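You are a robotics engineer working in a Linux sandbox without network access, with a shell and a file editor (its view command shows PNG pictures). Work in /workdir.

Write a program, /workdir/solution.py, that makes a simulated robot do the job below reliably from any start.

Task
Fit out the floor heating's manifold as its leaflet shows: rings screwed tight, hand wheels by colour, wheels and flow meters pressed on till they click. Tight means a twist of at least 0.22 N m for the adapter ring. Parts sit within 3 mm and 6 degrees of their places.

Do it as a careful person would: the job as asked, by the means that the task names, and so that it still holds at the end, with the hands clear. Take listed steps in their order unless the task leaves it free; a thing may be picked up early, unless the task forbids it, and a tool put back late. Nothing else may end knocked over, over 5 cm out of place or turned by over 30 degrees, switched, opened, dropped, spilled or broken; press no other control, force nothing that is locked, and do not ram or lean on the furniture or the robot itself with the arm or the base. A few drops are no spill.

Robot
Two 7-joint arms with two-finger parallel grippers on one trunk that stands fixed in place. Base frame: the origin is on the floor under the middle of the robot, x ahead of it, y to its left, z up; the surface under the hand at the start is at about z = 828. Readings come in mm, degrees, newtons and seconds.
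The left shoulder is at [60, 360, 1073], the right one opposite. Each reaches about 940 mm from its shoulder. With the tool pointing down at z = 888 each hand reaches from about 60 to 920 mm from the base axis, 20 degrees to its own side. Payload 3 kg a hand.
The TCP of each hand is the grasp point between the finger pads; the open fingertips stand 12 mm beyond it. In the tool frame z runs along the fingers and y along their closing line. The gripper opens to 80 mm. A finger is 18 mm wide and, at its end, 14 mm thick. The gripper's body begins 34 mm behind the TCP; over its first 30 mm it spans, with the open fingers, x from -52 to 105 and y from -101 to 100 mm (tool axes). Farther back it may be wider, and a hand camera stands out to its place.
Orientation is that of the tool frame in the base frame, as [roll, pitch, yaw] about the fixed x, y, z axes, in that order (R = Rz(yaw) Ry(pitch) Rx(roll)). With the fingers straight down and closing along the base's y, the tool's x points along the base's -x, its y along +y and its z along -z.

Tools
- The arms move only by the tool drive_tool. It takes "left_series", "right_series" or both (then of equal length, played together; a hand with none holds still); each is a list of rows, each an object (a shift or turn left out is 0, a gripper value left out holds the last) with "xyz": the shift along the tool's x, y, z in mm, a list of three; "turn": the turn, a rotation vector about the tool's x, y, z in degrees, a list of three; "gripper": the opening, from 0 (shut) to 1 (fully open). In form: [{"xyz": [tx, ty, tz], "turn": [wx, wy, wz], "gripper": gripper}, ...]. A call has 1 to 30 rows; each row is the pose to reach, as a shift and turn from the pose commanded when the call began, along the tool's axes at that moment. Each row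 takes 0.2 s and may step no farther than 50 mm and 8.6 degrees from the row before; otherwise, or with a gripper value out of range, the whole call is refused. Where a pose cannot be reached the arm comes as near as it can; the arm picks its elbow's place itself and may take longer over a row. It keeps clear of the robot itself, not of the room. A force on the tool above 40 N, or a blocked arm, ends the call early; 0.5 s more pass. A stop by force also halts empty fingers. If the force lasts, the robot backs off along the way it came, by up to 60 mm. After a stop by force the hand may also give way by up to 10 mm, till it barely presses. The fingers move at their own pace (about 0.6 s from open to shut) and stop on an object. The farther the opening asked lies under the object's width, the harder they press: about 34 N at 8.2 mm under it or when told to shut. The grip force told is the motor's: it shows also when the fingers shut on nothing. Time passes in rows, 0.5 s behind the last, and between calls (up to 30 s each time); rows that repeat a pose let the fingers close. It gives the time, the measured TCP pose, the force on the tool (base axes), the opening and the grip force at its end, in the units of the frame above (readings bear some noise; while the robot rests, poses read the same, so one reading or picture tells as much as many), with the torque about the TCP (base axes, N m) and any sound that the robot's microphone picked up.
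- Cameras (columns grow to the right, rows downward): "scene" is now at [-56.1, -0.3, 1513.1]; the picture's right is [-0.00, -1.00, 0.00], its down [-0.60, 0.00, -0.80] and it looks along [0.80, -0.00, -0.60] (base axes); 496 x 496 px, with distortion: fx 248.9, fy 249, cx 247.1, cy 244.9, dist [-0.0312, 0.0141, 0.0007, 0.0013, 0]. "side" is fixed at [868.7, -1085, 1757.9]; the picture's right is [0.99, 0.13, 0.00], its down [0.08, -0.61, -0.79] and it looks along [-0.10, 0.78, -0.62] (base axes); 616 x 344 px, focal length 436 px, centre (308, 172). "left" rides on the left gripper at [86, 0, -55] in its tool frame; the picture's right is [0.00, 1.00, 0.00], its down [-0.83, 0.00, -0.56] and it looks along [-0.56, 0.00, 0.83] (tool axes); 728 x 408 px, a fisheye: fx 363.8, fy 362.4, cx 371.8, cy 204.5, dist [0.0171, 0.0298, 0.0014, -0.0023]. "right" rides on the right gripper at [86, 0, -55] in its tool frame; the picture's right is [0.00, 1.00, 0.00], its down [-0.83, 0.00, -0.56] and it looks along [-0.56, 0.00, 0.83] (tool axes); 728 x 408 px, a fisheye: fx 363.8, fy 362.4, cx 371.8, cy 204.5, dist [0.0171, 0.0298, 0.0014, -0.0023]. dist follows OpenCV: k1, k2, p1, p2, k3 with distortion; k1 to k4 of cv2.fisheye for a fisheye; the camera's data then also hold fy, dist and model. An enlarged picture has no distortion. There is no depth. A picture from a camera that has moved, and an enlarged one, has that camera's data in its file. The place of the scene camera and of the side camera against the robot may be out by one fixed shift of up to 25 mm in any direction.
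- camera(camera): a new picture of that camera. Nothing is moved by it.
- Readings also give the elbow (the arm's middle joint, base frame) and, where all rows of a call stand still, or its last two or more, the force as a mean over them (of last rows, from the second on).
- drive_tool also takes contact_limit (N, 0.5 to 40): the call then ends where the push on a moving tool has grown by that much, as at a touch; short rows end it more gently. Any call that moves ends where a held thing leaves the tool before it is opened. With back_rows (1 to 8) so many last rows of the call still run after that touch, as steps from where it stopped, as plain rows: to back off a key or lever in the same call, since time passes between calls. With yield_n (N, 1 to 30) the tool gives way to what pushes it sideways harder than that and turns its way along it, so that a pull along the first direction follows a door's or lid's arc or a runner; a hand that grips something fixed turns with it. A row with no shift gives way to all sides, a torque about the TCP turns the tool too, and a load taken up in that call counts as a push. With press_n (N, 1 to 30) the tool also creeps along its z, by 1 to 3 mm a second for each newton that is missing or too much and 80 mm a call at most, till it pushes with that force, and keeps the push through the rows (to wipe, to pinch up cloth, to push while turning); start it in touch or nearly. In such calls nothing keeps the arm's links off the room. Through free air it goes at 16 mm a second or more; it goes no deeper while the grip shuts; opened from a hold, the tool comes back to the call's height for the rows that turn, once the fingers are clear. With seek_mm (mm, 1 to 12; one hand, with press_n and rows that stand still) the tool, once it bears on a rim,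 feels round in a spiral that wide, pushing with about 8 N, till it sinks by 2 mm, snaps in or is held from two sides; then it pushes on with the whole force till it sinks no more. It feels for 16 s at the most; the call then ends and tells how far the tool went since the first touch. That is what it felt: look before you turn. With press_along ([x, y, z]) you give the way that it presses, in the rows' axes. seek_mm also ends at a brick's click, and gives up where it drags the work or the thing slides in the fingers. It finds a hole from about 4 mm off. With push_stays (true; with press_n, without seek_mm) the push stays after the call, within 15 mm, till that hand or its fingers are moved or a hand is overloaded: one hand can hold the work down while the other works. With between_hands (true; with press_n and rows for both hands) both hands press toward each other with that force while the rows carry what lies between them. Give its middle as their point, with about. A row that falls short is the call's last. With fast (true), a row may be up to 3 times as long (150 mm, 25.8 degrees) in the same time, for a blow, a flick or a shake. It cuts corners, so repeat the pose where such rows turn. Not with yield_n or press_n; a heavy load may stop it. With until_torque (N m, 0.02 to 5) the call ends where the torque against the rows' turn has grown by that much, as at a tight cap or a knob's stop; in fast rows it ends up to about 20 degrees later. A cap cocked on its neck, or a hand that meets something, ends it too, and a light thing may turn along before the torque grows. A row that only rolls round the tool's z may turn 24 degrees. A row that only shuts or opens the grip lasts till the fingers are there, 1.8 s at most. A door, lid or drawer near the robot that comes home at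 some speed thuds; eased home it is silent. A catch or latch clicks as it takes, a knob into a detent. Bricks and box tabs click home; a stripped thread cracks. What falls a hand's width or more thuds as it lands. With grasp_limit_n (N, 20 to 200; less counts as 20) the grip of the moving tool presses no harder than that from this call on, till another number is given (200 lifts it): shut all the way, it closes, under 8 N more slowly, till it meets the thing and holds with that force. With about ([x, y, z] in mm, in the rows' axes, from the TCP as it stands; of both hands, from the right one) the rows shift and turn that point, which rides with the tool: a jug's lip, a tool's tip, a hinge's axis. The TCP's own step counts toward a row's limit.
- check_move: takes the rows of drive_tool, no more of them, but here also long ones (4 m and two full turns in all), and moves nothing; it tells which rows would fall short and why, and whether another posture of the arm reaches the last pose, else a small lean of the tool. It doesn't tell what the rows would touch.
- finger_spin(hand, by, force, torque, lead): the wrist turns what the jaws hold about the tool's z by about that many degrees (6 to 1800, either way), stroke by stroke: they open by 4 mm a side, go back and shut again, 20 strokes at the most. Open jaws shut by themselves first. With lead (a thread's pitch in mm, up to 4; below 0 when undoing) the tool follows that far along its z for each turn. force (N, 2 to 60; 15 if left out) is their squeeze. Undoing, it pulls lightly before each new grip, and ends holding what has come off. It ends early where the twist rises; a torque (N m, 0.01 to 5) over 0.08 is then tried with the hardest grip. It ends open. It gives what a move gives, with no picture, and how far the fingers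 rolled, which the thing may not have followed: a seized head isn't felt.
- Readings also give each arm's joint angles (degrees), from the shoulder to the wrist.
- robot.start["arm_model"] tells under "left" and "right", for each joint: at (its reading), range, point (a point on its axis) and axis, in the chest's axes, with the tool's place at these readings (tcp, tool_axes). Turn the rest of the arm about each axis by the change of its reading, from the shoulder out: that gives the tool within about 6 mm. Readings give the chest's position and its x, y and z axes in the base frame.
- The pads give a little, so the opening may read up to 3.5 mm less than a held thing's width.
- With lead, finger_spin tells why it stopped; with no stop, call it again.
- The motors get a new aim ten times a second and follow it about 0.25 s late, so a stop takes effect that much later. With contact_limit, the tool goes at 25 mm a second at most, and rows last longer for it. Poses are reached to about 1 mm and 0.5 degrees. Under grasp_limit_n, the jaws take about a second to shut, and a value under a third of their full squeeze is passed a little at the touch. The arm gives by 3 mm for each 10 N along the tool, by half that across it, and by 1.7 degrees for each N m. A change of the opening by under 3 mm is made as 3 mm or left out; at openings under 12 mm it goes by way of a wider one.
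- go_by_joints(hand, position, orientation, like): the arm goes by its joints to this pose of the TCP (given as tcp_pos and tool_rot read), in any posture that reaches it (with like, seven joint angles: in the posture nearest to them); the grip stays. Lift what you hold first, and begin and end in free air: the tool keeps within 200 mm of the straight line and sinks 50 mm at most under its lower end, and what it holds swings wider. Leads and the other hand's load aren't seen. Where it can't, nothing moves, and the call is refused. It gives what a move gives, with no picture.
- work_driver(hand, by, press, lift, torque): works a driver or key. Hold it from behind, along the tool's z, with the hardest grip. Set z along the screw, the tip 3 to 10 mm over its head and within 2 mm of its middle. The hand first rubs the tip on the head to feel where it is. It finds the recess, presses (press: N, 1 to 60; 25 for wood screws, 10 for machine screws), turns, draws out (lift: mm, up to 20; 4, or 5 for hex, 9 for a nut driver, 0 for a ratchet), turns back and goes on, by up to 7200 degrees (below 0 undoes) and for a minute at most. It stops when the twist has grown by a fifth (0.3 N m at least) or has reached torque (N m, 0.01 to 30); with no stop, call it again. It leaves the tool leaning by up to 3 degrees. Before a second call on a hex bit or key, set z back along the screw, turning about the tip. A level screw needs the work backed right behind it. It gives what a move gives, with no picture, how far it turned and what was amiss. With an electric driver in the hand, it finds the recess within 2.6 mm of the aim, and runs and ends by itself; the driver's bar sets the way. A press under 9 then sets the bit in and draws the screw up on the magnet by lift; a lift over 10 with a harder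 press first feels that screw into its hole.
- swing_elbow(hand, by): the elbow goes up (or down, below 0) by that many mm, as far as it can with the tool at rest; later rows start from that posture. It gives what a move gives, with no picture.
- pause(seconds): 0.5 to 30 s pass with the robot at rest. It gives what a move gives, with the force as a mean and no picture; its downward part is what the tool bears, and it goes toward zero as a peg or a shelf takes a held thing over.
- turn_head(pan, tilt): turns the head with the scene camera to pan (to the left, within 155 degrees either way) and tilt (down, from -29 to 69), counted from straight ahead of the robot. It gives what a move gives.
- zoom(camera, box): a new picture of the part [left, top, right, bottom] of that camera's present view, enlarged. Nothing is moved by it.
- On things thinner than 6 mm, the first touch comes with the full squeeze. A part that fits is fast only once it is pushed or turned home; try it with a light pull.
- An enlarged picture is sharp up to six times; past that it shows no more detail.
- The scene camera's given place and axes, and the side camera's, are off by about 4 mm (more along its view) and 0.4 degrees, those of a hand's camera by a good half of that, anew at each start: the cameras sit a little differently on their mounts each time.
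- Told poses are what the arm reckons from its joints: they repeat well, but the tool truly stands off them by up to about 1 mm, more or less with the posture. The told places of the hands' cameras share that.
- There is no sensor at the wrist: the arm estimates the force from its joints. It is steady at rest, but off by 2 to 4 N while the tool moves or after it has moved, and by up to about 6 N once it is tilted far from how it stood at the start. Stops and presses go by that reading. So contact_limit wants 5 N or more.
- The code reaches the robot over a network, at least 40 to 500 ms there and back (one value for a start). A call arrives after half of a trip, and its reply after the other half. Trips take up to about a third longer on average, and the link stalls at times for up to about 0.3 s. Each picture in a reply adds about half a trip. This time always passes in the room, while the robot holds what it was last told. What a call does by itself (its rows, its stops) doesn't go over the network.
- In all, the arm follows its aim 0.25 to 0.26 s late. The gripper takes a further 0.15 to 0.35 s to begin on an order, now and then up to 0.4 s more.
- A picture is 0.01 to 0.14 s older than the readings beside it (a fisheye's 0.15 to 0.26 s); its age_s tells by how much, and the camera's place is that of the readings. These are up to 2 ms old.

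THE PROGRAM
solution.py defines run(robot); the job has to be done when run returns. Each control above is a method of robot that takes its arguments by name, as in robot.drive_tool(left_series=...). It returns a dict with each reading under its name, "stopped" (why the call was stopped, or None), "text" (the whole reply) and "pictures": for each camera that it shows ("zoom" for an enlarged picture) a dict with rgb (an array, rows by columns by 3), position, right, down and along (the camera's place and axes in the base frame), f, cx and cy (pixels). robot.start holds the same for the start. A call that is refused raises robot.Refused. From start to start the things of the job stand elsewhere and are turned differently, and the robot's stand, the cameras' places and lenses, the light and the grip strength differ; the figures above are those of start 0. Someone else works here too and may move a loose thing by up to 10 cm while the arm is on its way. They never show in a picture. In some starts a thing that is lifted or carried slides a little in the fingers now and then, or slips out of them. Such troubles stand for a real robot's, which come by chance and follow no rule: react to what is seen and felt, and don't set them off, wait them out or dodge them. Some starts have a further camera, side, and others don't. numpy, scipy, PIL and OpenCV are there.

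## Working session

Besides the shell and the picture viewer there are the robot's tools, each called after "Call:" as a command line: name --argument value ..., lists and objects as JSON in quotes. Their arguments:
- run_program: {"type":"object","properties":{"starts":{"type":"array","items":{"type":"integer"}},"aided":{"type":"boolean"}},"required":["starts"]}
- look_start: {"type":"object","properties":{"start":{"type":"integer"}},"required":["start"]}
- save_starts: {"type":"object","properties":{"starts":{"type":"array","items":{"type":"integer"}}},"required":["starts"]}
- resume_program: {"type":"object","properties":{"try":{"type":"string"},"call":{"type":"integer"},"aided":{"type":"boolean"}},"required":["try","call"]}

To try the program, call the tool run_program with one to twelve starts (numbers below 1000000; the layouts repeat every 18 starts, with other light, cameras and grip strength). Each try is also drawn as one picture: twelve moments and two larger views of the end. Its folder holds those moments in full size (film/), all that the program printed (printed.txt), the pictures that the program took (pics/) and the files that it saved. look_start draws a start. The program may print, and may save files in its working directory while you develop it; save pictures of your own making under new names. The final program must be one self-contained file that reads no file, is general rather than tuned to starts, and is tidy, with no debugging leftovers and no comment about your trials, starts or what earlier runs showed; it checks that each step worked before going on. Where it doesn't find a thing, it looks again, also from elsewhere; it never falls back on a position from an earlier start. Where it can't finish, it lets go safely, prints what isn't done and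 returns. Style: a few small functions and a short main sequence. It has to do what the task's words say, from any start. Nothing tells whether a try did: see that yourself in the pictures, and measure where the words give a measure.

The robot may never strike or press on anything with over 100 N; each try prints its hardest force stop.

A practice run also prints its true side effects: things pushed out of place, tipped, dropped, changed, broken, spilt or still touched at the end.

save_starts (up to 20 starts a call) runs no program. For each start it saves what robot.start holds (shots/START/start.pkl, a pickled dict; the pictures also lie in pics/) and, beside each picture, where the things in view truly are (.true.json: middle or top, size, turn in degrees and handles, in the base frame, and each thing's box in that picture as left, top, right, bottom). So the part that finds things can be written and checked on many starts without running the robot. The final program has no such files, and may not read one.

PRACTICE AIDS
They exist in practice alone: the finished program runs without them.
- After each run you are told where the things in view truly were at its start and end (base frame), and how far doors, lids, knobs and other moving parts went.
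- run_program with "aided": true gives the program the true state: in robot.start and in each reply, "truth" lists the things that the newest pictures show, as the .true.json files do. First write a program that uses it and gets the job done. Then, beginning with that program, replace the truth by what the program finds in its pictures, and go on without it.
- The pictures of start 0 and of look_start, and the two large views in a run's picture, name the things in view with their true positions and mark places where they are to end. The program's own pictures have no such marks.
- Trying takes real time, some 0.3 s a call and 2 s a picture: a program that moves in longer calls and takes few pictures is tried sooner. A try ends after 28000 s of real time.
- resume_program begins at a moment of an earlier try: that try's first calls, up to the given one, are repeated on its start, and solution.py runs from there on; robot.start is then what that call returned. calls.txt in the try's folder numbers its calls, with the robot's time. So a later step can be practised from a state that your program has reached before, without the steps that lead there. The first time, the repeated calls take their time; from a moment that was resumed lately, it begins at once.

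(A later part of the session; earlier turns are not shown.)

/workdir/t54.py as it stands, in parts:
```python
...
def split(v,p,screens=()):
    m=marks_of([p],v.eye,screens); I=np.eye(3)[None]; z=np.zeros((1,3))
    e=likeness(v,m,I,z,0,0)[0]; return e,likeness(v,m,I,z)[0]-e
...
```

Call:
run_program --starts '[212,213,214,215,216,217,314159,271828,577215,141421,693147,224]'

```text
start 212: the program ran to its end; ended at 1485 s after 840 calls; force stops 0; side effects: none; picture: runs/045_start212/film.png
truly, at the start (base frame, mm): heating manifold middle [808.0, -67.0, 868.0], turned -91.0 degrees; valve insert middle [851.0, 338.0, 852.0], turned 84.0 degrees; valve insert middle [785.0, 166.0, 852.0], turned -33.0 degrees; valve insert middle [683.0, 200.0, 852.0], turned 70.0 degrees; valve insert middle [858.0, 132.0, 852.0], turned 54.0 degrees; adapter ring middle [710.0, 358.0, 840.0], turned -56.0 degrees; red hand wheel middle [715.0, -303.0, 852.0], turned -86.0 degrees; flow meter middle [825.0, -411.0, 844.0], turned 139.0 degrees; adapter ring middle [728.0, 285.0, 840.0], turned -91.0 degrees; yellow hand wheel middle [813.0, -360.0, 852.0], turned -175.0 degrees; flow meter middle [827.0, -499.0, 844.0], turned 143.0 degrees; adapter ring middle [770.0, 232.0, 840.0], turned 9.0 degrees; green hand wheel middle [720.0, -376.0, 852.0], turned -86.0 degrees; flow meter middle [714.0, -453.0, 844.0], turned 109.0 degrees; adapter ring middle [726.0, 157.0, 840.0], turned -91.0 degrees; blue hand wheel middle [787.0, -298.0, 852.0], turned 158.0 degrees
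truly, at the end (base frame, mm): heating manifold middle [770.0, -68.0, 868.0], turned -93.0 degrees; valve insert middle [810.0, -101.0, 908.0], turned 62.0 degrees; valve insert middle [813.0, -39.0, 908.0], turned -41.0 degrees; valve insert middle [807.0, -163.0, 908.0], turned -175.0 degrees; valve insert middle [817.0, 22.0, 908.0], turned -55.0 degrees; adapter ring middle [817.0, 22.0, 908.0], turned -119.0 degrees; red hand wheel middle [817.0, 22.0, 927.0], turned -66.0 degrees; flow meter middle [732.0, -97.0, 909.0], turned -108.0 degrees; adapter ring middle [807.0, -163.0, 908.0], turned 116.0 degrees; yellow hand wheel middle [814.0, -40.0, 927.0], turned -99.0 degrees; flow meter middle [729.0, -159.0, 909.0], turned 176.0 degrees; adapter ring middle [814.0, -40.0, 908.0], turned -8.0 degrees; green hand wheel middle [810.0, -102.0, 927.0], turned -48.0 degrees; flow meter middle [736.0, -35.0, 909.0], turned -120.0 degrees; adapter ring middle [810.0, -102.0, 908.0], turned -39.0 degrees; blue hand wheel middle [807.0, -163.0, 927.0], turned -162.0 degrees

start 213: the program ran to its end; ended at 1228 s after 787 calls; force stops 0; side effects: none; picture: runs/045_start213/film.png
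truly, at the start (base frame, mm): heating manifold middle [694.0, -82.0, 868.0], turned -87.0 degrees; valve insert middle [716.0, 350.0, 852.0], turned 66.0 degrees; valve insert middle [737.0, 125.0, 852.0], turned 68.0 degrees; valve insert middle [727.0, 227.0, 852.0], turned -92.0 degrees; valve insert middle [799.0, 250.0, 852.0], turned 14.0 degrees; adapter ring middle [654.0, 330.0, 840.0], turned -83.0 degrees; red hand wheel middle [648.0, -312.0, 852.0], turned -84.0 degrees; flow meter middle [762.0, -440.0, 863.0], turned -84.0 degrees; adapter ring middle [662.0, 267.0, 840.0], turned -83.0 degrees; yellow hand wheel middle [732.0, -382.0, 852.0], turned -92.0 degrees; flow meter middle [776.0, -505.0, 844.0], turned -174.0 degrees; adapter ring middle [651.0, 201.0, 840.0], turned -17.0 degrees; green hand wheel middle [656.0, -385.0, 852.0], turned -84.0 degrees; flow meter middle [635.0, -434.0, 844.0], turned 113.0 degrees; adapter ring middle [679.0, 140.0, 840.0], turned -83.0 degrees; blue hand wheel middle [713.0, -300.0, 852.0], turned 162.0 degrees
truly, at the end (base frame, mm): heating manifold middle [693.0, -82.0, 868.0], turned -87.0 degrees; valve insert middle [729.0, 13.0, 908.0], turned -3.0 degrees; valve insert middle [733.0, -49.0, 908.0], turned 72.0 degrees; valve insert middle [739.0, -173.0, 908.0], turned -119.0 degrees; valve insert middle [736.0, -111.0, 908.0], turned -16.0 degrees; adapter ring middle [730.0, 13.0, 908.0], turned -75.0 degrees; red hand wheel middle [730.0, 13.0, 927.0], turned -40.0 degrees; flow meter middle [652.0, 9.0, 909.0], turned -63.0 degrees; adapter ring middle [736.0, -111.0, 908.0], turned -106.0 degrees; yellow hand wheel middle [733.0, -49.0, 927.0], turned -41.0 degrees; flow meter middle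 [658.0, -115.0, 909.0], turned -115.0 degrees; adapter ring middle [739.0, -173.0, 908.0], turned -62.0 degrees; green hand wheel middle [736.0, -111.0, 927.0], turned -80.0 degrees; flow meter middle [655.0, -53.0, 909.0], turned -151.0 degrees; adapter ring middle [733.0, -49.0, 908.0], turned -3.0 degrees; blue hand wheel middle [739.0, -173.0, 927.0], turned -159.0 degrees

start 214: the program ran to its end; ended at 1401 s after 786 calls; force stops 0; side effects: none; picture: runs/045_start214/film.png
truly, at the start (base frame, mm): heating manifold middle [790.0, 77.0, 868.0], turned -98.0 degrees; valve insert middle [840.0, 484.0, 852.0], turned -156.0 degrees; valve insert middle [768.0, 475.0, 852.0], turned 175.0 degrees; valve insert middle [844.0, 384.0, 852.0], turned 108.0 degrees; valve insert middle [852.0, 293.0, 852.0], turned -124.0 degrees; adapter ring middle [717.0, 511.0, 840.0], turned -89.0 degrees; red hand wheel middle [698.0, -157.0, 852.0], turned -92.0 degrees; flow meter middle [816.0, -324.0, 844.0], turned -161.0 degrees; adapter ring middle [722.0, 434.0, 840.0], turned -89.0 degrees; yellow hand wheel middle [795.0, -226.0, 852.0], turned 44.0 degrees; flow meter middle [772.0, -368.0, 863.0], turned 24.0 degrees; adapter ring middle [723.0, 370.0, 840.0], turned -89.0 degrees; green hand wheel middle [695.0, -230.0, 852.0], turned -92.0 degrees; flow meter middle [723.0, -296.0, 863.0], turned -92.0 degrees; adapter ring middle [723.0, 306.0, 840.0], turned -89.0 degrees; blue hand wheel middle [802.0, -161.0, 852.0], turned -92.0 degrees
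truly, at the end (base frame, mm): heating manifold middle [747.0, 86.0, 868.0], turned -98.0 degrees; valve insert middle [802.0, 171.0, 908.0], turned -89.0 degrees; valve insert middle [793.0, 110.0, 908.0], turned 165.0 degrees; valve insert middle [775.0, -12.0, 908.0], turned 86.0 degrees; valve insert middle [784.0, 49.0, 908.0], turned -145.0 degrees; adapter ring middle [802.0, 172.0, 908.0], turned 141.0 degrees; red hand wheel middle [802.0, 172.0, 927.0], turned 43.0 degrees; flow meter middle [698.0, -1.0, 909.0], turned -103.0 degrees; adapter ring middle [784.0, 49.0, 908.0], turned -120.0 degrees; yellow hand wheel middle [793.0, 110.0, 927.0], turned 139.0 degrees; flow meter middle [716.0, 121.0, 909.0], turned 44.0 degrees; adapter ring middle [775.0, -12.0, 908.0], turned -134.0 degrees; green hand wheel middle [784.0, 49.0, 927.0], turned -53.0 degrees; flow meter middle [707.0, 60.0, 909.0], turned -74.0 degrees; adapter ring middle [793.0, 110.0, 908.0], turned -49.0 degrees; blue hand wheel middle [775.0, -12.0, 927.0], turned -87.0 degrees

start 215: the program ran to its end; ended at 1458 s after 826 calls; force stops 0; side effects: none; picture: runs/045_start215/film.png
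truly, at the start (base frame, mm): heating manifold middle [695.0, 80.0, 868.0], turned -79.0 degrees; valve insert middle [568.0, 378.0, 852.0], turned -138.0 degrees; valve insert middle [665.0, 301.0, 852.0], turned -40.0 degrees; valve insert middle [741.0, 458.0, 852.0], turned -163.0 degrees; valve insert middle [739.0, 313.0, 852.0], turned -44.0 degrees; adapter ring middle [575.0, 502.0, 840.0], turned 118.0 degrees; red hand wheel middle [646.0, -156.0, 852.0], turned 60.0 degrees; flow meter middle [741.0, -297.0, 844.0], turned 81.0 degrees; adapter ring middle [608.0, 438.0, 840.0], turned -91.0 degrees; yellow hand wheel middle [722.0, -221.0, 852.0], turned -85.0 degrees; flow meter middle [699.0, -341.0, 863.0], turned -85.0 degrees; adapter ring middle [636.0, 368.0, 840.0], turned -138.0 degrees; green hand wheel middle [636.0, -233.0, 852.0], turned 158.0 degrees; flow meter middle [654.0, -292.0, 863.0], turned -85.0 degrees; adapter ring middle [605.0, 310.0, 840.0], turned -91.0 degrees; blue hand wheel middle [716.0, -148.0, 852.0], turned -85.0 degrees
truly, at the end (base frame, mm): heating manifold middle [695.0, 80.0, 868.0], turned -80.0 degrees; valve insert middle [752.0, -4.0, 908.0], turned -157.0 degrees; valve insert middle [742.0, 57.0, 908.0], turned -62.0 degrees; valve insert middle [720.0, 179.0, 908.0], turned -125.0 degrees; valve insert middle [731.0, 118.0, 908.0], turned -43.0 degrees; adapter ring middle [720.0, 179.0, 908.0], turned 9.0 degrees; red hand wheel middle [720.0, 179.0, 927.0], turned 65.0 degrees; flow meter middle [676.0, -18.0, 909.0], turned -129.0 degrees; adapter ring middle [742.0, 57.0, 908.0], turned -127.0 degrees; yellow hand wheel middle [731.0, 118.0, 927.0], turned -60.0 degrees; flow meter middle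 [643.0, 165.0, 909.0], turned -55.0 degrees; adapter ring middle [753.0, -4.0, 908.0], turned -175.0 degrees; green hand wheel middle [742.0, 57.0, 927.0], turned -143.0 degrees; flow meter middle [654.0, 104.0, 909.0], turned -54.0 degrees; adapter ring middle [731.0, 118.0, 908.0], turned 180.0 degrees; blue hand wheel middle [753.0, -4.0, 927.0], turned -126.0 degrees

start 216: the program ran to its end; ended at 1375 s after 837 calls; force stops 0; side effects: none; picture: runs/045_start216/film.png
truly, at the start (base frame, mm): heating manifold middle [711.0, -13.0, 868.0], turned -91.0 degrees; valve insert middle [662.0, 281.0, 852.0], turned 93.0 degrees; valve insert middle [724.0, 333.0, 852.0], turned -8.0 degrees; valve insert middle [746.0, 276.0, 852.0], turned 138.0 degrees; valve insert middle [656.0, 356.0, 852.0], turned 167.0 degrees; adapter ring middle [606.0, 396.0, 840.0], turned -87.0 degrees; red hand wheel middle [626.0, -242.0, 852.0], turned 3.0 degrees; flow meter middle [707.0, -403.0, 863.0], turned -98.0 degrees; adapter ring middle [610.0, 332.0, 840.0], turned -87.0 degrees; yellow hand wheel middle [720.0, -340.0, 852.0], turned -98.0 degrees; flow meter middle [727.0, -457.0, 844.0], turned -114.0 degrees; adapter ring middle [613.0, 268.0, 840.0], turned -87.0 degrees; green hand wheel middle [604.0, -333.0, 852.0], turned -81.0 degrees; flow meter middle [659.0, -389.0, 844.0], turned 113.0 degrees; adapter ring middle [641.0, 211.0, 840.0], turned -2.0 degrees; blue hand wheel middle [731.0, -267.0, 852.0], turned -98.0 degrees
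truly, at the end (base frame, mm): heating manifold middle [709.0, -13.0, 868.0], turned -92.0 degrees; valve insert middle [752.0, 16.0, 908.0], turned 76.0 degrees; valve insert middle [747.0, -108.0, 908.0], turned -30.0 degrees; valve insert middle [750.0, -46.0, 908.0], turned 117.0 degrees; valve insert middle [755.0, 78.0, 908.0], turned -156.0 degrees; adapter ring middle [755.0, 78.0, 908.0], turned 177.0 degrees; red hand wheel middle [755.0, 78.0, 927.0], turned 22.0 degrees; flow meter middle [677.0, 81.0, 909.0], turned -80.0 degrees; adapter ring middle [747.0, -108.0, 908.0], turned -125.0 degrees; yellow hand wheel middle [752.0, 16.0, 927.0], turned -94.0 degrees; flow meter middle [669.0, -104.0, 909.0], turned 174.0 degrees; adapter ring middle [750.0, -46.0, 908.0], turned -109.0 degrees; green hand wheel middle [750.0, -46.0, 927.0], turned 20.0 degrees; flow meter middle [674.0, 19.0, 909.0], turned -152.0 degrees; adapter ring middle [752.0, 16.0, 908.0], turned -3.0 degrees; blue hand wheel middle [747.0, -108.0, 927.0], turned -57.0 degrees

start 217: the program ran to its end; ended at 1478 s after 828 calls; force stops 0; side effects: none; picture: runs/045_start217/film.png
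truly, at the start (base frame, mm): heating manifold middle [701.0, 22.0, 868.0], turned -91.0 degrees; valve insert middle [721.0, 345.0, 852.0], turned -85.0 degrees; valve insert middle [784.0, 424.0, 852.0], turned 34.0 degrees; valve insert middle [724.0, 291.0, 852.0], turned 83.0 degrees; valve insert middle [808.0, 281.0, 852.0], turned -153.0 degrees; adapter ring middle [673.0, 444.0, 840.0], turned -87.0 degrees; red hand wheel middle [665.0, -208.0, 852.0], turned 123.0 degrees; flow meter middle [741.0, -319.0, 844.0], turned 70.0 degrees; adapter ring middle [676.0, 380.0, 840.0], turned -87.0 degrees; yellow hand wheel middle [756.0, -271.0, 852.0], turned -85.0 degrees; flow meter middle [697.0, -393.0, 844.0], turned -175.0 degrees; adapter ring middle [679.0, 316.0, 840.0], turned -87.0 degrees; green hand wheel middle [653.0, -279.0, 852.0], turned -85.0 degrees; flow meter middle [688.0, -342.0, 863.0], turned -85.0 degrees; adapter ring middle [682.0, 252.0, 840.0], turned -87.0 degrees; blue hand wheel middle [734.0, -197.0, 852.0], turned 8.0 degrees
truly, at the end (base frame, mm): heating manifold middle [703.0, 22.0, 868.0], turned -92.0 degrees; valve insert middle [741.0, -72.0, 908.0], turned -101.0 degrees; valve insert middle [744.0, -11.0, 908.0], turned 35.0 degrees; valve insert middle [746.0, 51.0, 908.0], turned 59.0 degrees; valve insert middle [748.0, 113.0, 908.0], turned -163.0 degrees; adapter ring middle [748.0, 113.0, 908.0], turned 173.0 degrees; red hand wheel middle [748.0, 113.0, 927.0], turned 149.0 degrees; flow meter middle [668.0, 54.0, 909.0], turned -171.0 degrees; adapter ring middle [743.0, -11.0, 908.0], turned -155.0 degrees; yellow hand wheel middle [746.0, 51.0, 927.0], turned 14.0 degrees; flow meter middle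 [665.0, -8.0, 909.0], turned -128.0 degrees; adapter ring middle [741.0, -73.0, 908.0], turned -137.0 degrees; green hand wheel middle [743.0, -11.0, 927.0], turned -46.0 degrees; flow meter middle [670.0, 116.0, 909.0], turned -54.0 degrees; adapter ring middle [746.0, 51.0, 908.0], turned -72.0 degrees; blue hand wheel middle [741.0, -73.0, 927.0], turned 24.0 degrees

start 314159: the program ran to its end; ended at 1259 s after 789 calls; force stops 1, the hardest at 40 N; side effects: none; picture: runs/045_start314159/film.png
truly, at the start (base frame, mm): heating manifold middle [689.0, 88.0, 868.0], turned -88.0 degrees; valve insert middle [745.0, 306.0, 852.0], turned -172.0 degrees; valve insert middle [567.0, 454.0, 852.0], turned -160.0 degrees; valve insert middle [745.0, 353.0, 852.0], turned 157.0 degrees; valve insert middle [656.0, 387.0, 852.0], turned 87.0 degrees; adapter ring middle [608.0, 509.0, 840.0], turned -89.0 degrees; red hand wheel middle [626.0, -152.0, 852.0], turned -93.0 degrees; flow meter middle [718.0, -295.0, 863.0], turned -93.0 degrees; adapter ring middle [610.0, 445.0, 840.0], turned -89.0 degrees; yellow hand wheel middle [726.0, -231.0, 852.0], turned -93.0 degrees; flow meter middle [651.0, -336.0, 844.0], turned -145.0 degrees; adapter ring middle [600.0, 390.0, 840.0], turned 159.0 degrees; green hand wheel middle [622.0, -225.0, 852.0], turned -93.0 degrees; flow meter middle [648.0, -291.0, 863.0], turned -93.0 degrees; adapter ring middle [648.0, 326.0, 840.0], turned 10.0 degrees; blue hand wheel middle [730.0, -158.0, 852.0], turned -93.0 degrees
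truly, at the end (base frame, mm): heating manifold middle [689.0, 88.0, 868.0], turned -89.0 degrees; valve insert middle [730.0, 120.0, 908.0], turned 180.0 degrees; valve insert middle [729.0, 182.0, 908.0], turned -172.0 degrees; valve insert middle [732.0, 58.0, 908.0], turned 139.0 degrees; valve insert middle [734.0, -4.0, 908.0], turned 65.0 degrees; adapter ring middle [729.0, 182.0, 908.0], turned 157.0 degrees; red hand wheel middle [729.0, 182.0, 927.0], turned -89.0 degrees; flow meter middle [652.0, 118.0, 909.0], turned -93.0 degrees; adapter ring middle [733.0, -4.0, 908.0], turned -155.0 degrees; yellow hand wheel middle [730.0, 120.0, 927.0], turned 7.0 degrees; flow meter middle [654.0, 56.0, 909.0], turned -131.0 degrees; adapter ring middle [732.0, 58.0, 908.0], turned 116.0 degrees; green hand wheel middle [732.0, 58.0, 927.0], turned -53.0 degrees; flow meter middle [651.0, 180.0, 909.0], turned -65.0 degrees; adapter ring middle [730.0, 120.0, 908.0], turned 15.0 degrees; blue hand wheel middle [733.0, -4.0, 927.0], turned -66.0 degrees

start 271828: the program ran to its end; ended at 1261 s after 728 calls; force stops 0; side effects: none; picture: runs/045_start271828/film.png
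truly, at the start (base frame, mm): heating manifold middle [716.0, -69.0, 868.0], turned -92.0 degrees; valve insert middle [709.0, 298.0, 852.0], turned 116.0 degrees; valve insert middle [725.0, 146.0, 852.0], turned -11.0 degrees; valve insert middle [794.0, 245.0, 852.0], turned -68.0 degrees; valve insert middle [715.0, 211.0, 852.0], turned -38.0 degrees; adapter ring middle [655.0, 340.0, 840.0], turned -86.0 degrees; red hand wheel middle [680.0, -301.0, 852.0], turned -7.0 degrees; flow meter middle [793.0, -464.0, 844.0], turned -129.0 degrees; adapter ring middle [639.0, 274.0, 840.0], turned -58.0 degrees; yellow hand wheel middle [776.0, -373.0, 852.0], turned -94.0 degrees; flow meter middle [734.0, -488.0, 863.0], turned -94.0 degrees; adapter ring middle [664.0, 212.0, 840.0], turned -86.0 degrees; green hand wheel middle [695.0, -363.0, 852.0], turned 76.0 degrees; flow meter middle [698.0, -432.0, 863.0], turned -94.0 degrees; adapter ring middle [647.0, 158.0, 840.0], turned -22.0 degrees; blue hand wheel middle [782.0, -300.0, 852.0], turned -94.0 degrees
truly, at the end (base frame, mm): heating manifold middle [714.0, -69.0, 868.0], turned -93.0 degrees; valve insert middle [755.0, -102.0, 908.0], turned 95.0 degrees; valve insert middle [752.0, -164.0, 908.0], turned -40.0 degrees; valve insert middle [761.0, 22.0, 908.0], turned -92.0 degrees; valve insert middle [758.0, -40.0, 908.0], turned -47.0 degrees; adapter ring middle [758.0, -40.0, 908.0], turned 141.0 degrees; red hand wheel middle [761.0, 22.0, 927.0], turned 38.0 degrees; flow meter middle [674.0, -160.0, 909.0], turned -139.0 degrees; adapter ring middle [751.0, -164.0, 908.0], turned -114.0 degrees; yellow hand wheel middle [758.0, -40.0, 927.0], turned -80.0 degrees; flow meter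 middle [677.0, -98.0, 909.0], turned -68.0 degrees; adapter ring middle [755.0, -102.0, 908.0], turned -156.0 degrees; green hand wheel middle [755.0, -102.0, 927.0], turned 153.0 degrees; flow meter middle [683.0, 26.0, 909.0], turned -75.0 degrees; adapter ring middle [761.0, 22.0, 908.0], turned -95.0 degrees; blue hand wheel middle [751.0, -164.0, 927.0], turned -64.0 degrees

start 577215: the program ran to its end; ended at 588 s after 375 calls; force stops 0; side effects: mf insert2 on the floor; picture: runs/045_start577215/film.png
truly, at the start (base frame, mm): heating manifold middle [732.0, -74.0, 868.0], turned -88.0 degrees; valve insert middle [805.0, 221.0, 852.0], turned -4.0 degrees; valve insert middle [724.0, 155.0, 852.0], turned 82.0 degrees; valve insert middle [632.0, 181.0, 852.0], turned -170.0 degrees; valve insert middle [723.0, 208.0, 852.0], turned 85.0 degrees; adapter ring middle [657.0, 334.0, 840.0], turned -83.0 degrees; red hand wheel middle [656.0, -311.0, 852.0], turned -87.0 degrees; flow meter middle [796.0, -432.0, 844.0], turned -85.0 degrees; adapter ring middle [665.0, 271.0, 840.0], turned -83.0 degrees; yellow hand wheel middle [763.0, -380.0, 852.0], turned -87.0 degrees; flow meter middle [723.0, -468.0, 844.0], turned -172.0 degrees; adapter ring middle [672.0, 207.0, 840.0], turned -83.0 degrees; green hand wheel middle [660.0, -384.0, 852.0], turned -87.0 degrees; flow meter middle [670.0, -453.0, 844.0], turned -85.0 degrees; adapter ring middle [680.0, 144.0, 840.0], turned -83.0 degrees; blue hand wheel middle [760.0, -307.0, 852.0], turned -87.0 degrees
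truly, at the end (base frame, mm): heating manifold middle [732.0, -74.0, 868.0], turned -88.0 degrees; valve insert middle [773.0, -42.0, 908.0], turned -9.0 degrees; valve insert middle [775.0, -103.0, 908.0], turned 80.0 degrees; valve insert middle [671.0, 78.0, 12.0], turned -25.0 degrees; valve insert middle [778.0, -165.0, 908.0], turned 68.0 degrees; adapter ring middle [657.0, 334.0, 840.0], turned -83.0 degrees; red hand wheel middle [656.0, -311.0, 852.0], turned -87.0 degrees; flow meter middle [796.0, -432.0, 844.0], turned -85.0 degrees; adapter ring middle [665.0, 271.0, 840.0], turned -83.0 degrees; yellow hand wheel middle [763.0, -380.0, 852.0], turned -87.0 degrees; flow meter middle [723.0, -468.0, 844.0], turned -172.0 degrees; adapter ring middle [672.0, 207.0, 840.0], turned -83.0 degrees; green hand wheel middle [660.0, -384.0, 852.0], turned -87.0 degrees; flow meter middle [670.0, -453.0, 844.0], turned -85.0 degrees; adapter ring middle [680.0, 144.0, 840.0], turned -83.0 degrees; blue hand wheel middle [760.0, -307.0, 852.0], turned -87.0 degrees
Stopped, because no valve insert is to be found. Not done: valve insert at station 1, adapter ring at station 4, adapter ring at station 3, adapter ring at station 2, adapter ring at station 1, tightening at station 1, tightening at station 2, tightening at station 3, tightening at station 4, red hand wheel at station 1, yellow hand wheel at station 2, green hand wheel at station 3, blue hand wheel at station 4, flow meter at station 1, flow meter at station 2, flow meter at station 3, flow meter at station 4.

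start 141421: the program ran to its end; ended at 1176 s after 745 calls; force stops 0; side effects: none; picture: runs/045_start141421/film.png
truly, at the start (base frame, mm): heating manifold middle [651.0, 122.0, 868.0], turned -92.0 degrees; valve insert middle [735.0, 572.0, 852.0], turned 133.0 degrees; valve insert middle [745.0, 357.0, 852.0], turned -110.0 degrees; valve insert middle [676.0, 441.0, 852.0], turned 143.0 degrees; valve insert middle [689.0, 359.0, 852.0], turned -46.0 degrees; adapter ring middle [650.0, 549.0, 840.0], turned 137.0 degrees; red hand wheel middle [615.0, -107.0, 852.0], turned -88.0 degrees; flow meter middle [702.0, -230.0, 844.0], turned 107.0 degrees; adapter ring middle [620.0, 480.0, 840.0], turned -86.0 degrees; yellow hand wheel middle [722.0, -175.0, 852.0], turned -88.0 degrees; flow meter middle [693.0, -295.0, 863.0], turned -88.0 degrees; adapter ring middle [624.0, 417.0, 840.0], turned -86.0 degrees; green hand wheel middle [601.0, -180.0, 852.0], turned 167.0 degrees; flow meter middle [651.0, -243.0, 863.0], turned -88.0 degrees; adapter ring middle [628.0, 353.0, 840.0], turned -86.0 degrees; blue hand wheel middle [680.0, -102.0, 852.0], turned -153.0 degrees
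truly, at the end (base frame, mm): heating manifold middle [650.0, 122.0, 868.0], turned -93.0 degrees; valve insert middle [696.0, 213.0, 908.0], turned -177.0 degrees; valve insert middle [693.0, 151.0, 908.0], turned -111.0 degrees; valve insert middle [690.0, 90.0, 908.0], turned 129.0 degrees; valve insert middle [688.0, 28.0, 908.0], turned -68.0 degrees; adapter ring middle [696.0, 213.0, 908.0], turned 11.0 degrees; red hand wheel middle [696.0, 213.0, 927.0], turned -82.0 degrees; flow meter middle [610.0, 31.0, 909.0], turned -116.0 degrees; adapter ring middle [691.0, 89.0, 908.0], turned -125.0 degrees; yellow hand wheel middle [693.0, 151.0, 927.0], turned 11.0 degrees; flow meter middle [618.0, 217.0, 909.0], turned -56.0 degrees; adapter ring middle [688.0, 28.0, 908.0], turned 138.0 degrees; green hand wheel middle [691.0, 89.0, 927.0], turned -169.0 degrees; flow meter middle [613.0, 93.0, 909.0], turned -71.0 degrees; adapter ring middle [693.0, 151.0, 908.0], turned -177.0 degrees; blue hand wheel middle [688.0, 28.0, 927.0], turned -138.0 degrees

start 693147: the program ran to its end; ended at 1153 s after 754 calls; force stops 0; side effects: none; picture: runs/045_start693147/film.png
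truly, at the start (base frame, mm): heating manifold middle [710.0, -15.0, 868.0], turned -92.0 degrees; valve insert middle [747.0, 243.0, 852.0], turned 74.0 degrees; valve insert middle [685.0, 362.0, 852.0], turned -118.0 degrees; valve insert middle [681.0, 295.0, 852.0], turned 103.0 degrees; valve insert middle [661.0, 205.0, 852.0], turned -26.0 degrees; adapter ring middle [614.0, 403.0, 840.0], turned -90.0 degrees; red hand wheel middle [607.0, -256.0, 852.0], turned -85.0 degrees; flow meter middle [747.0, -403.0, 844.0], turned 77.0 degrees; adapter ring middle [594.0, 336.0, 840.0], turned -69.0 degrees; yellow hand wheel middle [698.0, -329.0, 852.0], turned -90.0 degrees; flow meter middle [661.0, -462.0, 863.0], turned -41.0 degrees; adapter ring middle [613.0, 275.0, 840.0], turned -90.0 degrees; green hand wheel middle [613.0, -329.0, 852.0], turned -85.0 degrees; flow meter middle [607.0, -395.0, 844.0], turned -150.0 degrees; adapter ring middle [595.0, 200.0, 840.0], turned 97.0 degrees; blue hand wheel middle [692.0, -267.0, 852.0], turned 13.0 degrees
truly, at the end (base frame, mm): heating manifold middle [710.0, -16.0, 868.0], turned -94.0 degrees; valve insert middle [759.0, 74.0, 908.0], turned 93.0 degrees; valve insert middle [746.0, -111.0, 908.0], turned -144.0 degrees; valve insert middle [754.0, 12.0, 908.0], turned 72.0 degrees; valve insert middle [749.0, -49.0, 908.0], turned -34.0 degrees; adapter ring middle [754.0, 13.0, 908.0], turned 162.0 degrees; red hand wheel middle [758.0, 74.0, 927.0], turned -43.0 degrees; flow meter middle [668.0, -106.0, 909.0], turned -128.0 degrees; adapter ring middle [750.0, -49.0, 908.0], turned -115.0 degrees; yellow hand wheel middle [754.0, 13.0, 927.0], turned -17.0 degrees; flow meter middle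 [676.0, 18.0, 909.0], turned -19.0 degrees; adapter ring middle [746.0, -111.0, 908.0], turned -158.0 degrees; green hand wheel middle [750.0, -49.0, 927.0], turned -31.0 degrees; flow meter middle [672.0, -44.0, 909.0], turned -129.0 degrees; adapter ring middle [758.0, 74.0, 908.0], turned 70.0 degrees; blue hand wheel middle [746.0, -111.0, 927.0], turned 43.0 degrees

start 224: the program ran to its end; ended at 1350 s after 825 calls; force stops 0; side effects: none; picture: runs/045_start224/film.png
truly, at the start (base frame, mm): heating manifold middle [805.0, 80.0, 868.0], turned -91.0 degrees; valve insert middle [844.0, 519.0, 852.0], turned -68.0 degrees; valve insert middle [841.0, 457.0, 852.0], turned -146.0 degrees; valve insert middle [758.0, 494.0, 852.0], turned 166.0 degrees; valve insert middle [834.0, 320.0, 852.0], turned 155.0 degrees; adapter ring middle [711.0, 497.0, 840.0], turned -90.0 degrees; red hand wheel middle [699.0, -154.0, 852.0], turned -5.0 degrees; flow meter middle [813.0, -294.0, 863.0], turned -92.0 degrees; adapter ring middle [710.0, 433.0, 840.0], turned -90.0 degrees; yellow hand wheel middle [819.0, -229.0, 852.0], turned -92.0 degrees; flow meter middle [830.0, -350.0, 844.0], turned -161.0 degrees; adapter ring middle [710.0, 369.0, 840.0], turned -90.0 degrees; green hand wheel middle [745.0, -231.0, 852.0], turned -44.0 degrees; flow meter middle [685.0, -251.0, 844.0], turned 44.0 degrees; adapter ring middle [709.0, 305.0, 840.0], turned -90.0 degrees; blue hand wheel middle [782.0, -146.0, 852.0], turned -74.0 degrees
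truly, at the end (base frame, mm): heating manifold middle [762.0, 81.0, 868.0], turned -92.0 degrees; valve insert middle [808.0, 172.0, 908.0], turned -55.0 degrees; valve insert middle [803.0, 48.0, 908.0], turned -167.0 degrees; valve insert middle [805.0, 110.0, 908.0], turned 106.0 degrees; valve insert middle [800.0, -14.0, 908.0], turned 137.0 degrees; adapter ring middle [808.0, 172.0, 908.0], turned 167.0 degrees; red hand wheel middle [808.0, 172.0, 927.0], turned 97.0 degrees; flow meter middle [730.0, 175.0, 909.0], turned -62.0 degrees; adapter ring middle [800.0, -14.0, 908.0], turned -143.0 degrees; yellow hand wheel middle [805.0, 110.0, 927.0], turned -23.0 degrees; flow meter middle [722.0, -11.0, 909.0], turned 166.0 degrees; adapter ring middle [803.0, 48.0, 908.0], turned -153.0 degrees; green hand wheel middle [803.0, 48.0, 927.0], turned -19.0 degrees; flow meter middle [725.0, 51.0, 909.0], turned -147.0 degrees; adapter ring middle [805.0, 110.0, 908.0], turned 179.0 degrees; blue hand wheel middle [800.0, -14.0, 927.0], turned -47.0 degrees
```

```bash
cd /workdir; cp -r src src_bak_045; cp solution.py final_045.py; sed -n 28,175p runs/045_start577215/calls.txt | awk '{printf "%s:%s:%s  ", $1,$2,substr($4,1,6)} NR%10==0{print ""}'; echo; ls runs/045_start577215/pics | head -70 | tr '\n' ' '; ls runs/045_start577215/film
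```

```text
28:46.8:camera  29:48.5:drive_  30:48.6:camera  31:54.4:drive_  32:54.5:camera  33:56.2:drive_  34:57.2:drive_  35:58.2:drive_  36:60.6:drive_  37:61.7:drive_  
38:62.7:drive_  39:64.1:drive_  40:65.3:drive_  41:68.2:drive_  42:68.3:camera  43:70.6:drive_  44:71.6:drive_  45:72.6:drive_  46:74.8:drive_  47:75.8:drive_  
48:76.8:drive_  49:77.8:drive_  50:78.0:camera  51:80.5:drive_  52:81.3:drive_  53:82.6:drive_  54:83.8:drive_  55:87.1:drive_  56:87.2:camera  57:90.9:drive_  
58:91.2:camera  59:96.0:drive_  60:96.1:camera  61:97.7:drive_  62:98.8:drive_  63:99.8:drive_  64:102.3:drive_  65:103.3:drive_  66:104.3:drive_  67:105.3:drive_  
68:106.7:drive_  69:108.0:drive_  70:110.5:drive_  71:110.6:camera  72:112.6:drive_  73:113.7:drive_  74:114.7:drive_  75:115.8:drive_  76:117.9:drive_  77:118.9:drive_  
78:119.9:drive_  79:121.0:drive_  80:121.1:camera  81:123.3:drive_  82:124.2:drive_  83:125.6:drive_  84:126.8:drive_  85:129.3:drive_  86:129.4:camera  87:133.0:drive_  
88:133.1:camera  89:136.6:drive_  90:136.7:camera  91:139.1:drive_  92:139.2:camera  93:140.9:drive_  94:141.9:drive_  95:142.9:drive_  96:145.4:drive_  97:146.4:drive_  
98:147.4:drive_  99:148.5:drive_  100:149.9:drive_  101:151.1:drive_  102:152.9:drive_  103:156.2:drive_  104:156.4:camera  105:160.0:drive_  106:160.1:camera  107:161.8:drive_  
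108:162.8:drive_  109:163.8:drive_  110:166.2:drive_  111:167.2:drive_  112:168.7:drive_  113:169.9:drive_  114:172.6:drive_  115:172.7:camera  116:174.7:drive_  117:175.7:drive_  
118:176.7:drive_  119:177.7:drive_  120:180.0:drive_  121:181.1:drive_  122:182.1:drive_  123:183.1:drive_  124:183.2:camera  125:184.8:drive_  126:186.5:drive_  127:187.3:drive_  
128:188.7:drive_  129:189.9:drive_  130:192.6:drive_  131:192.7:camera  132:195.9:drive_  133:196.1:camera  134:198.6:drive_  135:198.7:camera  136:201.9:drive_  137:202.0:camera  
138:204.4:drive_  139:204.5:camera  140:206.6:drive_  141:206.7:camera  142:209.8:drive_  143:209.9:camera  144:213.4:drive_  145:213.5:camera  146:216.9:drive_  147:217.0:camera  
148:220.7:drive_  149:220.9:camera  150:224.0:drive_  151:224.1:camera  152:225.2:drive_  153:228.9:drive_  154:229.1:camera  155:231.4:drive_  156:231.5:camera  157:234.6:drive_  
158:234.8:camera  159:236.3:drive_  160:236.4:camera  161:241.1:drive_  162:241.3:camera  163:243.4:drive_  164:243.5:camera  165:245.8:drive_  166:245.9:camera  167:249.0:drive_  
168:249.1:camera  169:251.3:drive_  170:251.4:camera  171:254.3:drive_  172:254.5:camera  173:256.4:drive_  174:256.5:camera  175:260.2:drive_  
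000_left.json 000_left.png 000_right.json 000_right.png 000_scene.json 000_scene.png 000_side.json 000_side.png 005_left.json 005_left.png 009_right.json 009_right.png 012_right.json 012_right.png 014_right.json 014_right.png 016_right.json 016_right.png 019_right.json 019_right.png 023_left.json 023_left.png 025_left.json 025_left.png 028_left.json 028_left.png 030_left.json 030_left.png 033_left.json 033_left.png 035_left.json 035_left.png 037_left.json 037_left.png 040_left.json 040_left.png 052_left.json 052_left.png 061_left.json 061_left.png 069_left.json 069_left.png 071_left.json 071_left.png 074_left.json 074_left.png 087_left.json 087_left.png 098_left.json 098_left.png 105_left.json 105_left.png 107_left.json 107_left.png 110_left.json 110_left.png 112_left.json 112_left.png 126_left.json 126_left.png 128_left.json 128_left.png 138_left.json 138_left.png 148_left.json 148_left.png 156_left.json 156_left.png 158_left.json 158_left.png 00_0s.png
01_27s.png
02_54s.png
03_87s.png
04_114s.png
05_145s.png
06_186s.png
07_235s.png
08_294s.png
09_392s.png
10_486s.png
11_588s.png
```

View /workdir/runs/045_start577215/film.png

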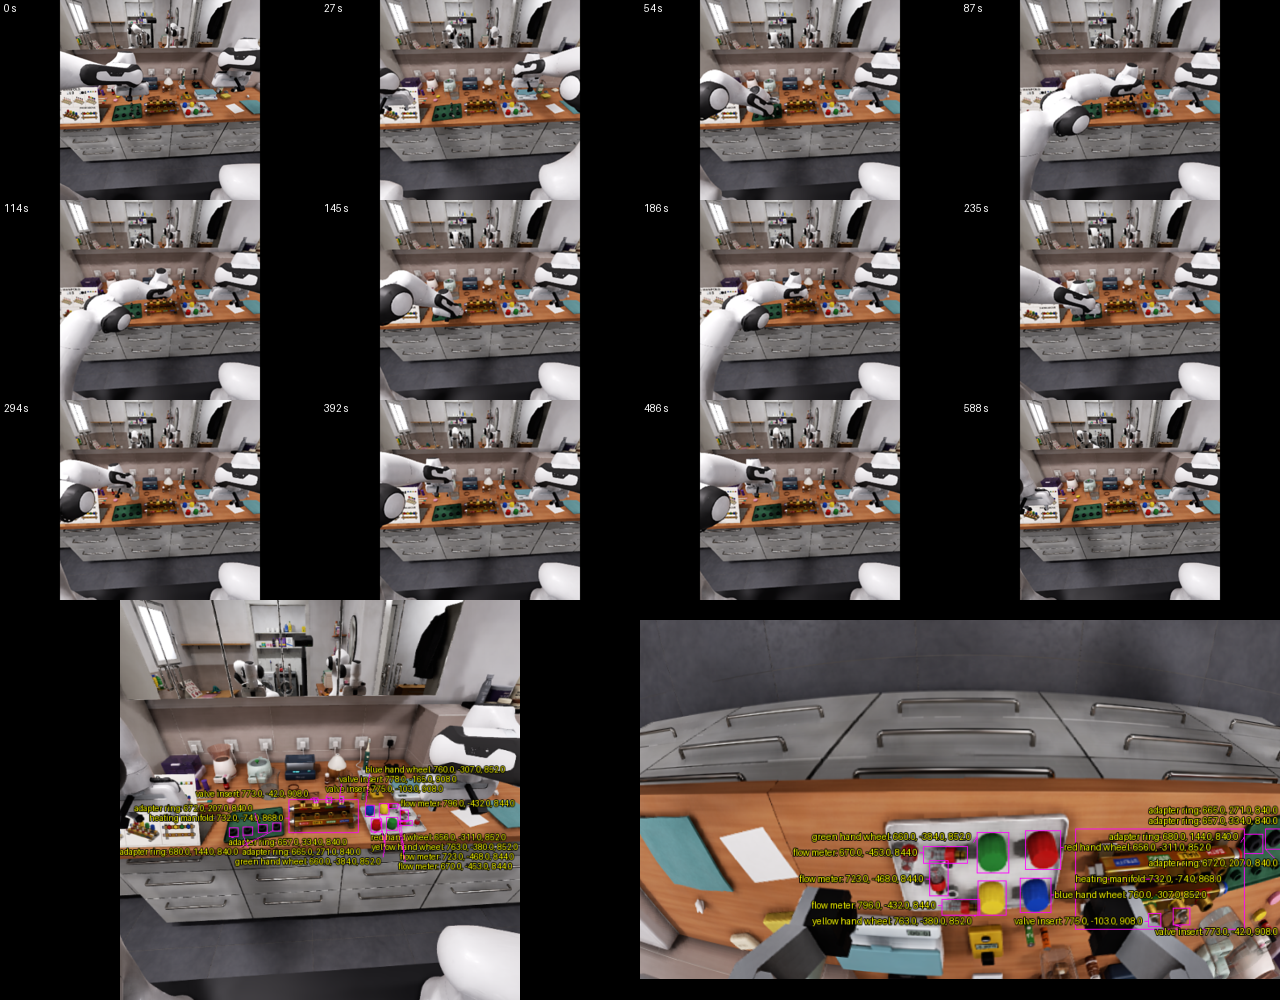

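```bash
cd /workdir && python3 - <<'E'
from PIL import Image
d='runs/045_start577215/pics/'
ims=[Image.open(d+f'{n:03d}_left.png') for n in (107,110,112,126)]
W,H=ims[0].size
o=Image.new('RGB',(2*W,2*H))
for i,m in enumerate(ims): o.paste(m,((i%2)*W,(i//2)*H))
o.save('pics/z.png')
E
```

```text
(no output)
```

View /workdir/pics/z.png

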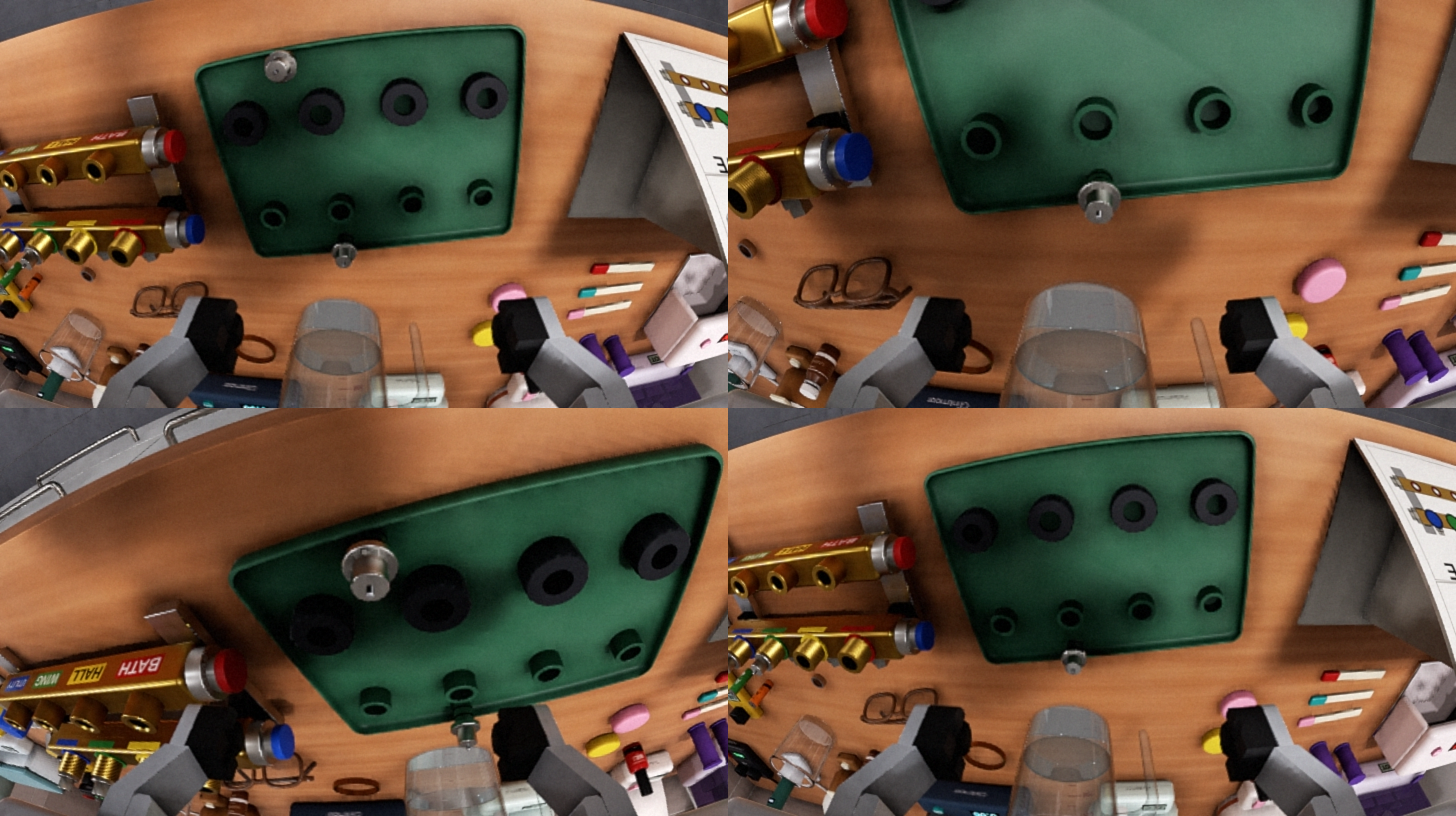

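```bash
cd /workdir && cat > solution.py <<'E'
def run(robot):
    print("\n".join(l for l in robot.start["text"].split("\n") if not l.startswith(("right", "chest", "head"))))
    print(robot.pause(seconds=3)["text"][-200:])
E
```

```text
(no output)
```

Call:
resume_program --try "045_start577215" --call 102

```text
start 577215: the program ran to its end; ended at 157 s after 1 calls; force stops 0; side effects: mf insert2 on the floor; picture: runs/046_start577215/film.png
truly, at the start (base frame, mm): heating manifold middle [732.0, -74.0, 868.0], turned -88.0 degrees; valve insert middle [805.0, 221.0, 852.0], turned -4.0 degrees; valve insert middle [724.0, 155.0, 852.0], turned 82.0 degrees; valve insert middle [632.0, 181.0, 852.0], turned -170.0 degrees; valve insert middle [723.0, 208.0, 852.0], turned 85.0 degrees; adapter ring middle [657.0, 334.0, 840.0], turned -83.0 degrees; red hand wheel middle [656.0, -311.0, 852.0], turned -87.0 degrees; flow meter middle [796.0, -432.0, 844.0], turned -85.0 degrees; adapter ring middle [665.0, 271.0, 840.0], turned -83.0 degrees; yellow hand wheel middle [763.0, -380.0, 852.0], turned -87.0 degrees; flow meter middle [723.0, -468.0, 844.0], turned -172.0 degrees; adapter ring middle [672.0, 207.0, 840.0], turned -83.0 degrees; green hand wheel middle [660.0, -384.0, 852.0], turned -87.0 degrees; flow meter middle [670.0, -453.0, 844.0], turned -85.0 degrees; adapter ring middle [680.0, 144.0, 840.0], turned -83.0 degrees; blue hand wheel middle [760.0, -307.0, 852.0], turned -87.0 degrees
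truly, at the end (base frame, mm): heating manifold middle [732.0, -74.0, 868.0], turned -88.0 degrees; valve insert middle [805.0, 221.0, 852.0], turned -4.0 degrees; valve insert middle [775.0, -103.0, 908.0], turned 80.0 degrees; valve insert middle [671.0, 78.0, 12.0], turned -25.0 degrees; valve insert middle [778.0, -165.0, 908.0], turned 68.0 degrees; adapter ring middle [657.0, 334.0, 840.0], turned -83.0 degrees; red hand wheel middle [656.0, -311.0, 852.0], turned -87.0 degrees; flow meter middle [796.0, -432.0, 844.0], turned -85.0 degrees; adapter ring middle [665.0, 271.0, 840.0], turned -83.0 degrees; yellow hand wheel middle [763.0, -380.0, 852.0], turned -87.0 degrees; flow meter middle [723.0, -468.0, 844.0], turned -172.0 degrees; adapter ring middle [672.0, 207.0, 840.0], turned -83.0 degrees; green hand wheel middle [660.0, -384.0, 852.0], turned -87.0 degrees; flow meter middle [670.0, -453.0, 844.0], turned -85.0 degrees; adapter ring middle [680.0, 144.0, 840.0], turned -83.0 degrees; blue hand wheel middle [760.0, -307.0, 852.0], turned -87.0 degrees
clock: 152.9
left_tcp_pos: [664.2, 31.5, 995.3]
left_tool_rot: [179.8, 11.5, 162.3]
left_force: [-0.1, -1.1, 2.0]
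left_moment: [0.11, 0.11, -0.14]
left_width: 0.0
left_grip_force: 24.9
left_joint angles: [32.3, 22.8, -3.8, 102.0, -1.4, 43.9, 12.2]
left_elbow: [231.0, 257.9, 1332.0]
left joints allow a turn about the tool's z of: [250.0, -140.0]
heard: thud
stopped in row 6 (left hand): the held thing left the tool; the commanded pose is now the measured one
5, 71.5, -11.4]
right_elbow: [-38.9, -327.8, 1383.1]
chest position: [-0.0, -0.1, 1073.1]
chest axes: [[1.0, 0.0, 0.0], [0.0, 1.0, 0.0], [0.0, 0.0, 1.0]]
head pan, tilt: [-3.7, 36.3]
heard: thud, thud
```

```bash
cd /workdir && cp final_045.py solution.py && cmp solution.py clean.py && echo restored
```

```text
restored
```

```bash
cd /workdir && python3 - <<'E'
from PIL import Image, ImageDraw
import glob,os
runs=[212,213,214,215,216,217,314159,271828,141421,693147,224]
o=Image.new('RGB',(3*560,4*300))
for i,s in enumerate(runs):
    f=sorted(glob.glob(f'runs/045_start{s}/pics/*.png'),key=lambda p:int(os.path.basename(p).split('_')[0]))[-1]
    m=Image.open(f).convert('RGB').crop((140,30,700,330)); ImageDraw.Draw(m).text((4,4),str(s),fill='white')
    o.paste(m,((i%3)*560,(i//3)*300))
    print(s, repr(open(f'runs/045_start{s}/printed.txt').read()[:80]), os.path.basename(f))
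o.save('pics/z.png')
E
grep -v "drive_tool$\|camera$" runs/045_start314159/calls.txt | head; ls runs/045_start314159
```

```text
212 '' 900_right.png
213 '' 847_right.png
214 '' 847_right.png
215 '' 889_right.png
216 '' 898_right.png
217 '' 891_right.png
314159 '' 849_right.png
271828 '' 787_right.png
141421 '' 805_right.png
693147 '' 813_right.png
224 '' 887_right.png
calls.txt
film
film.png
pics
printed.txt
solution.py
```

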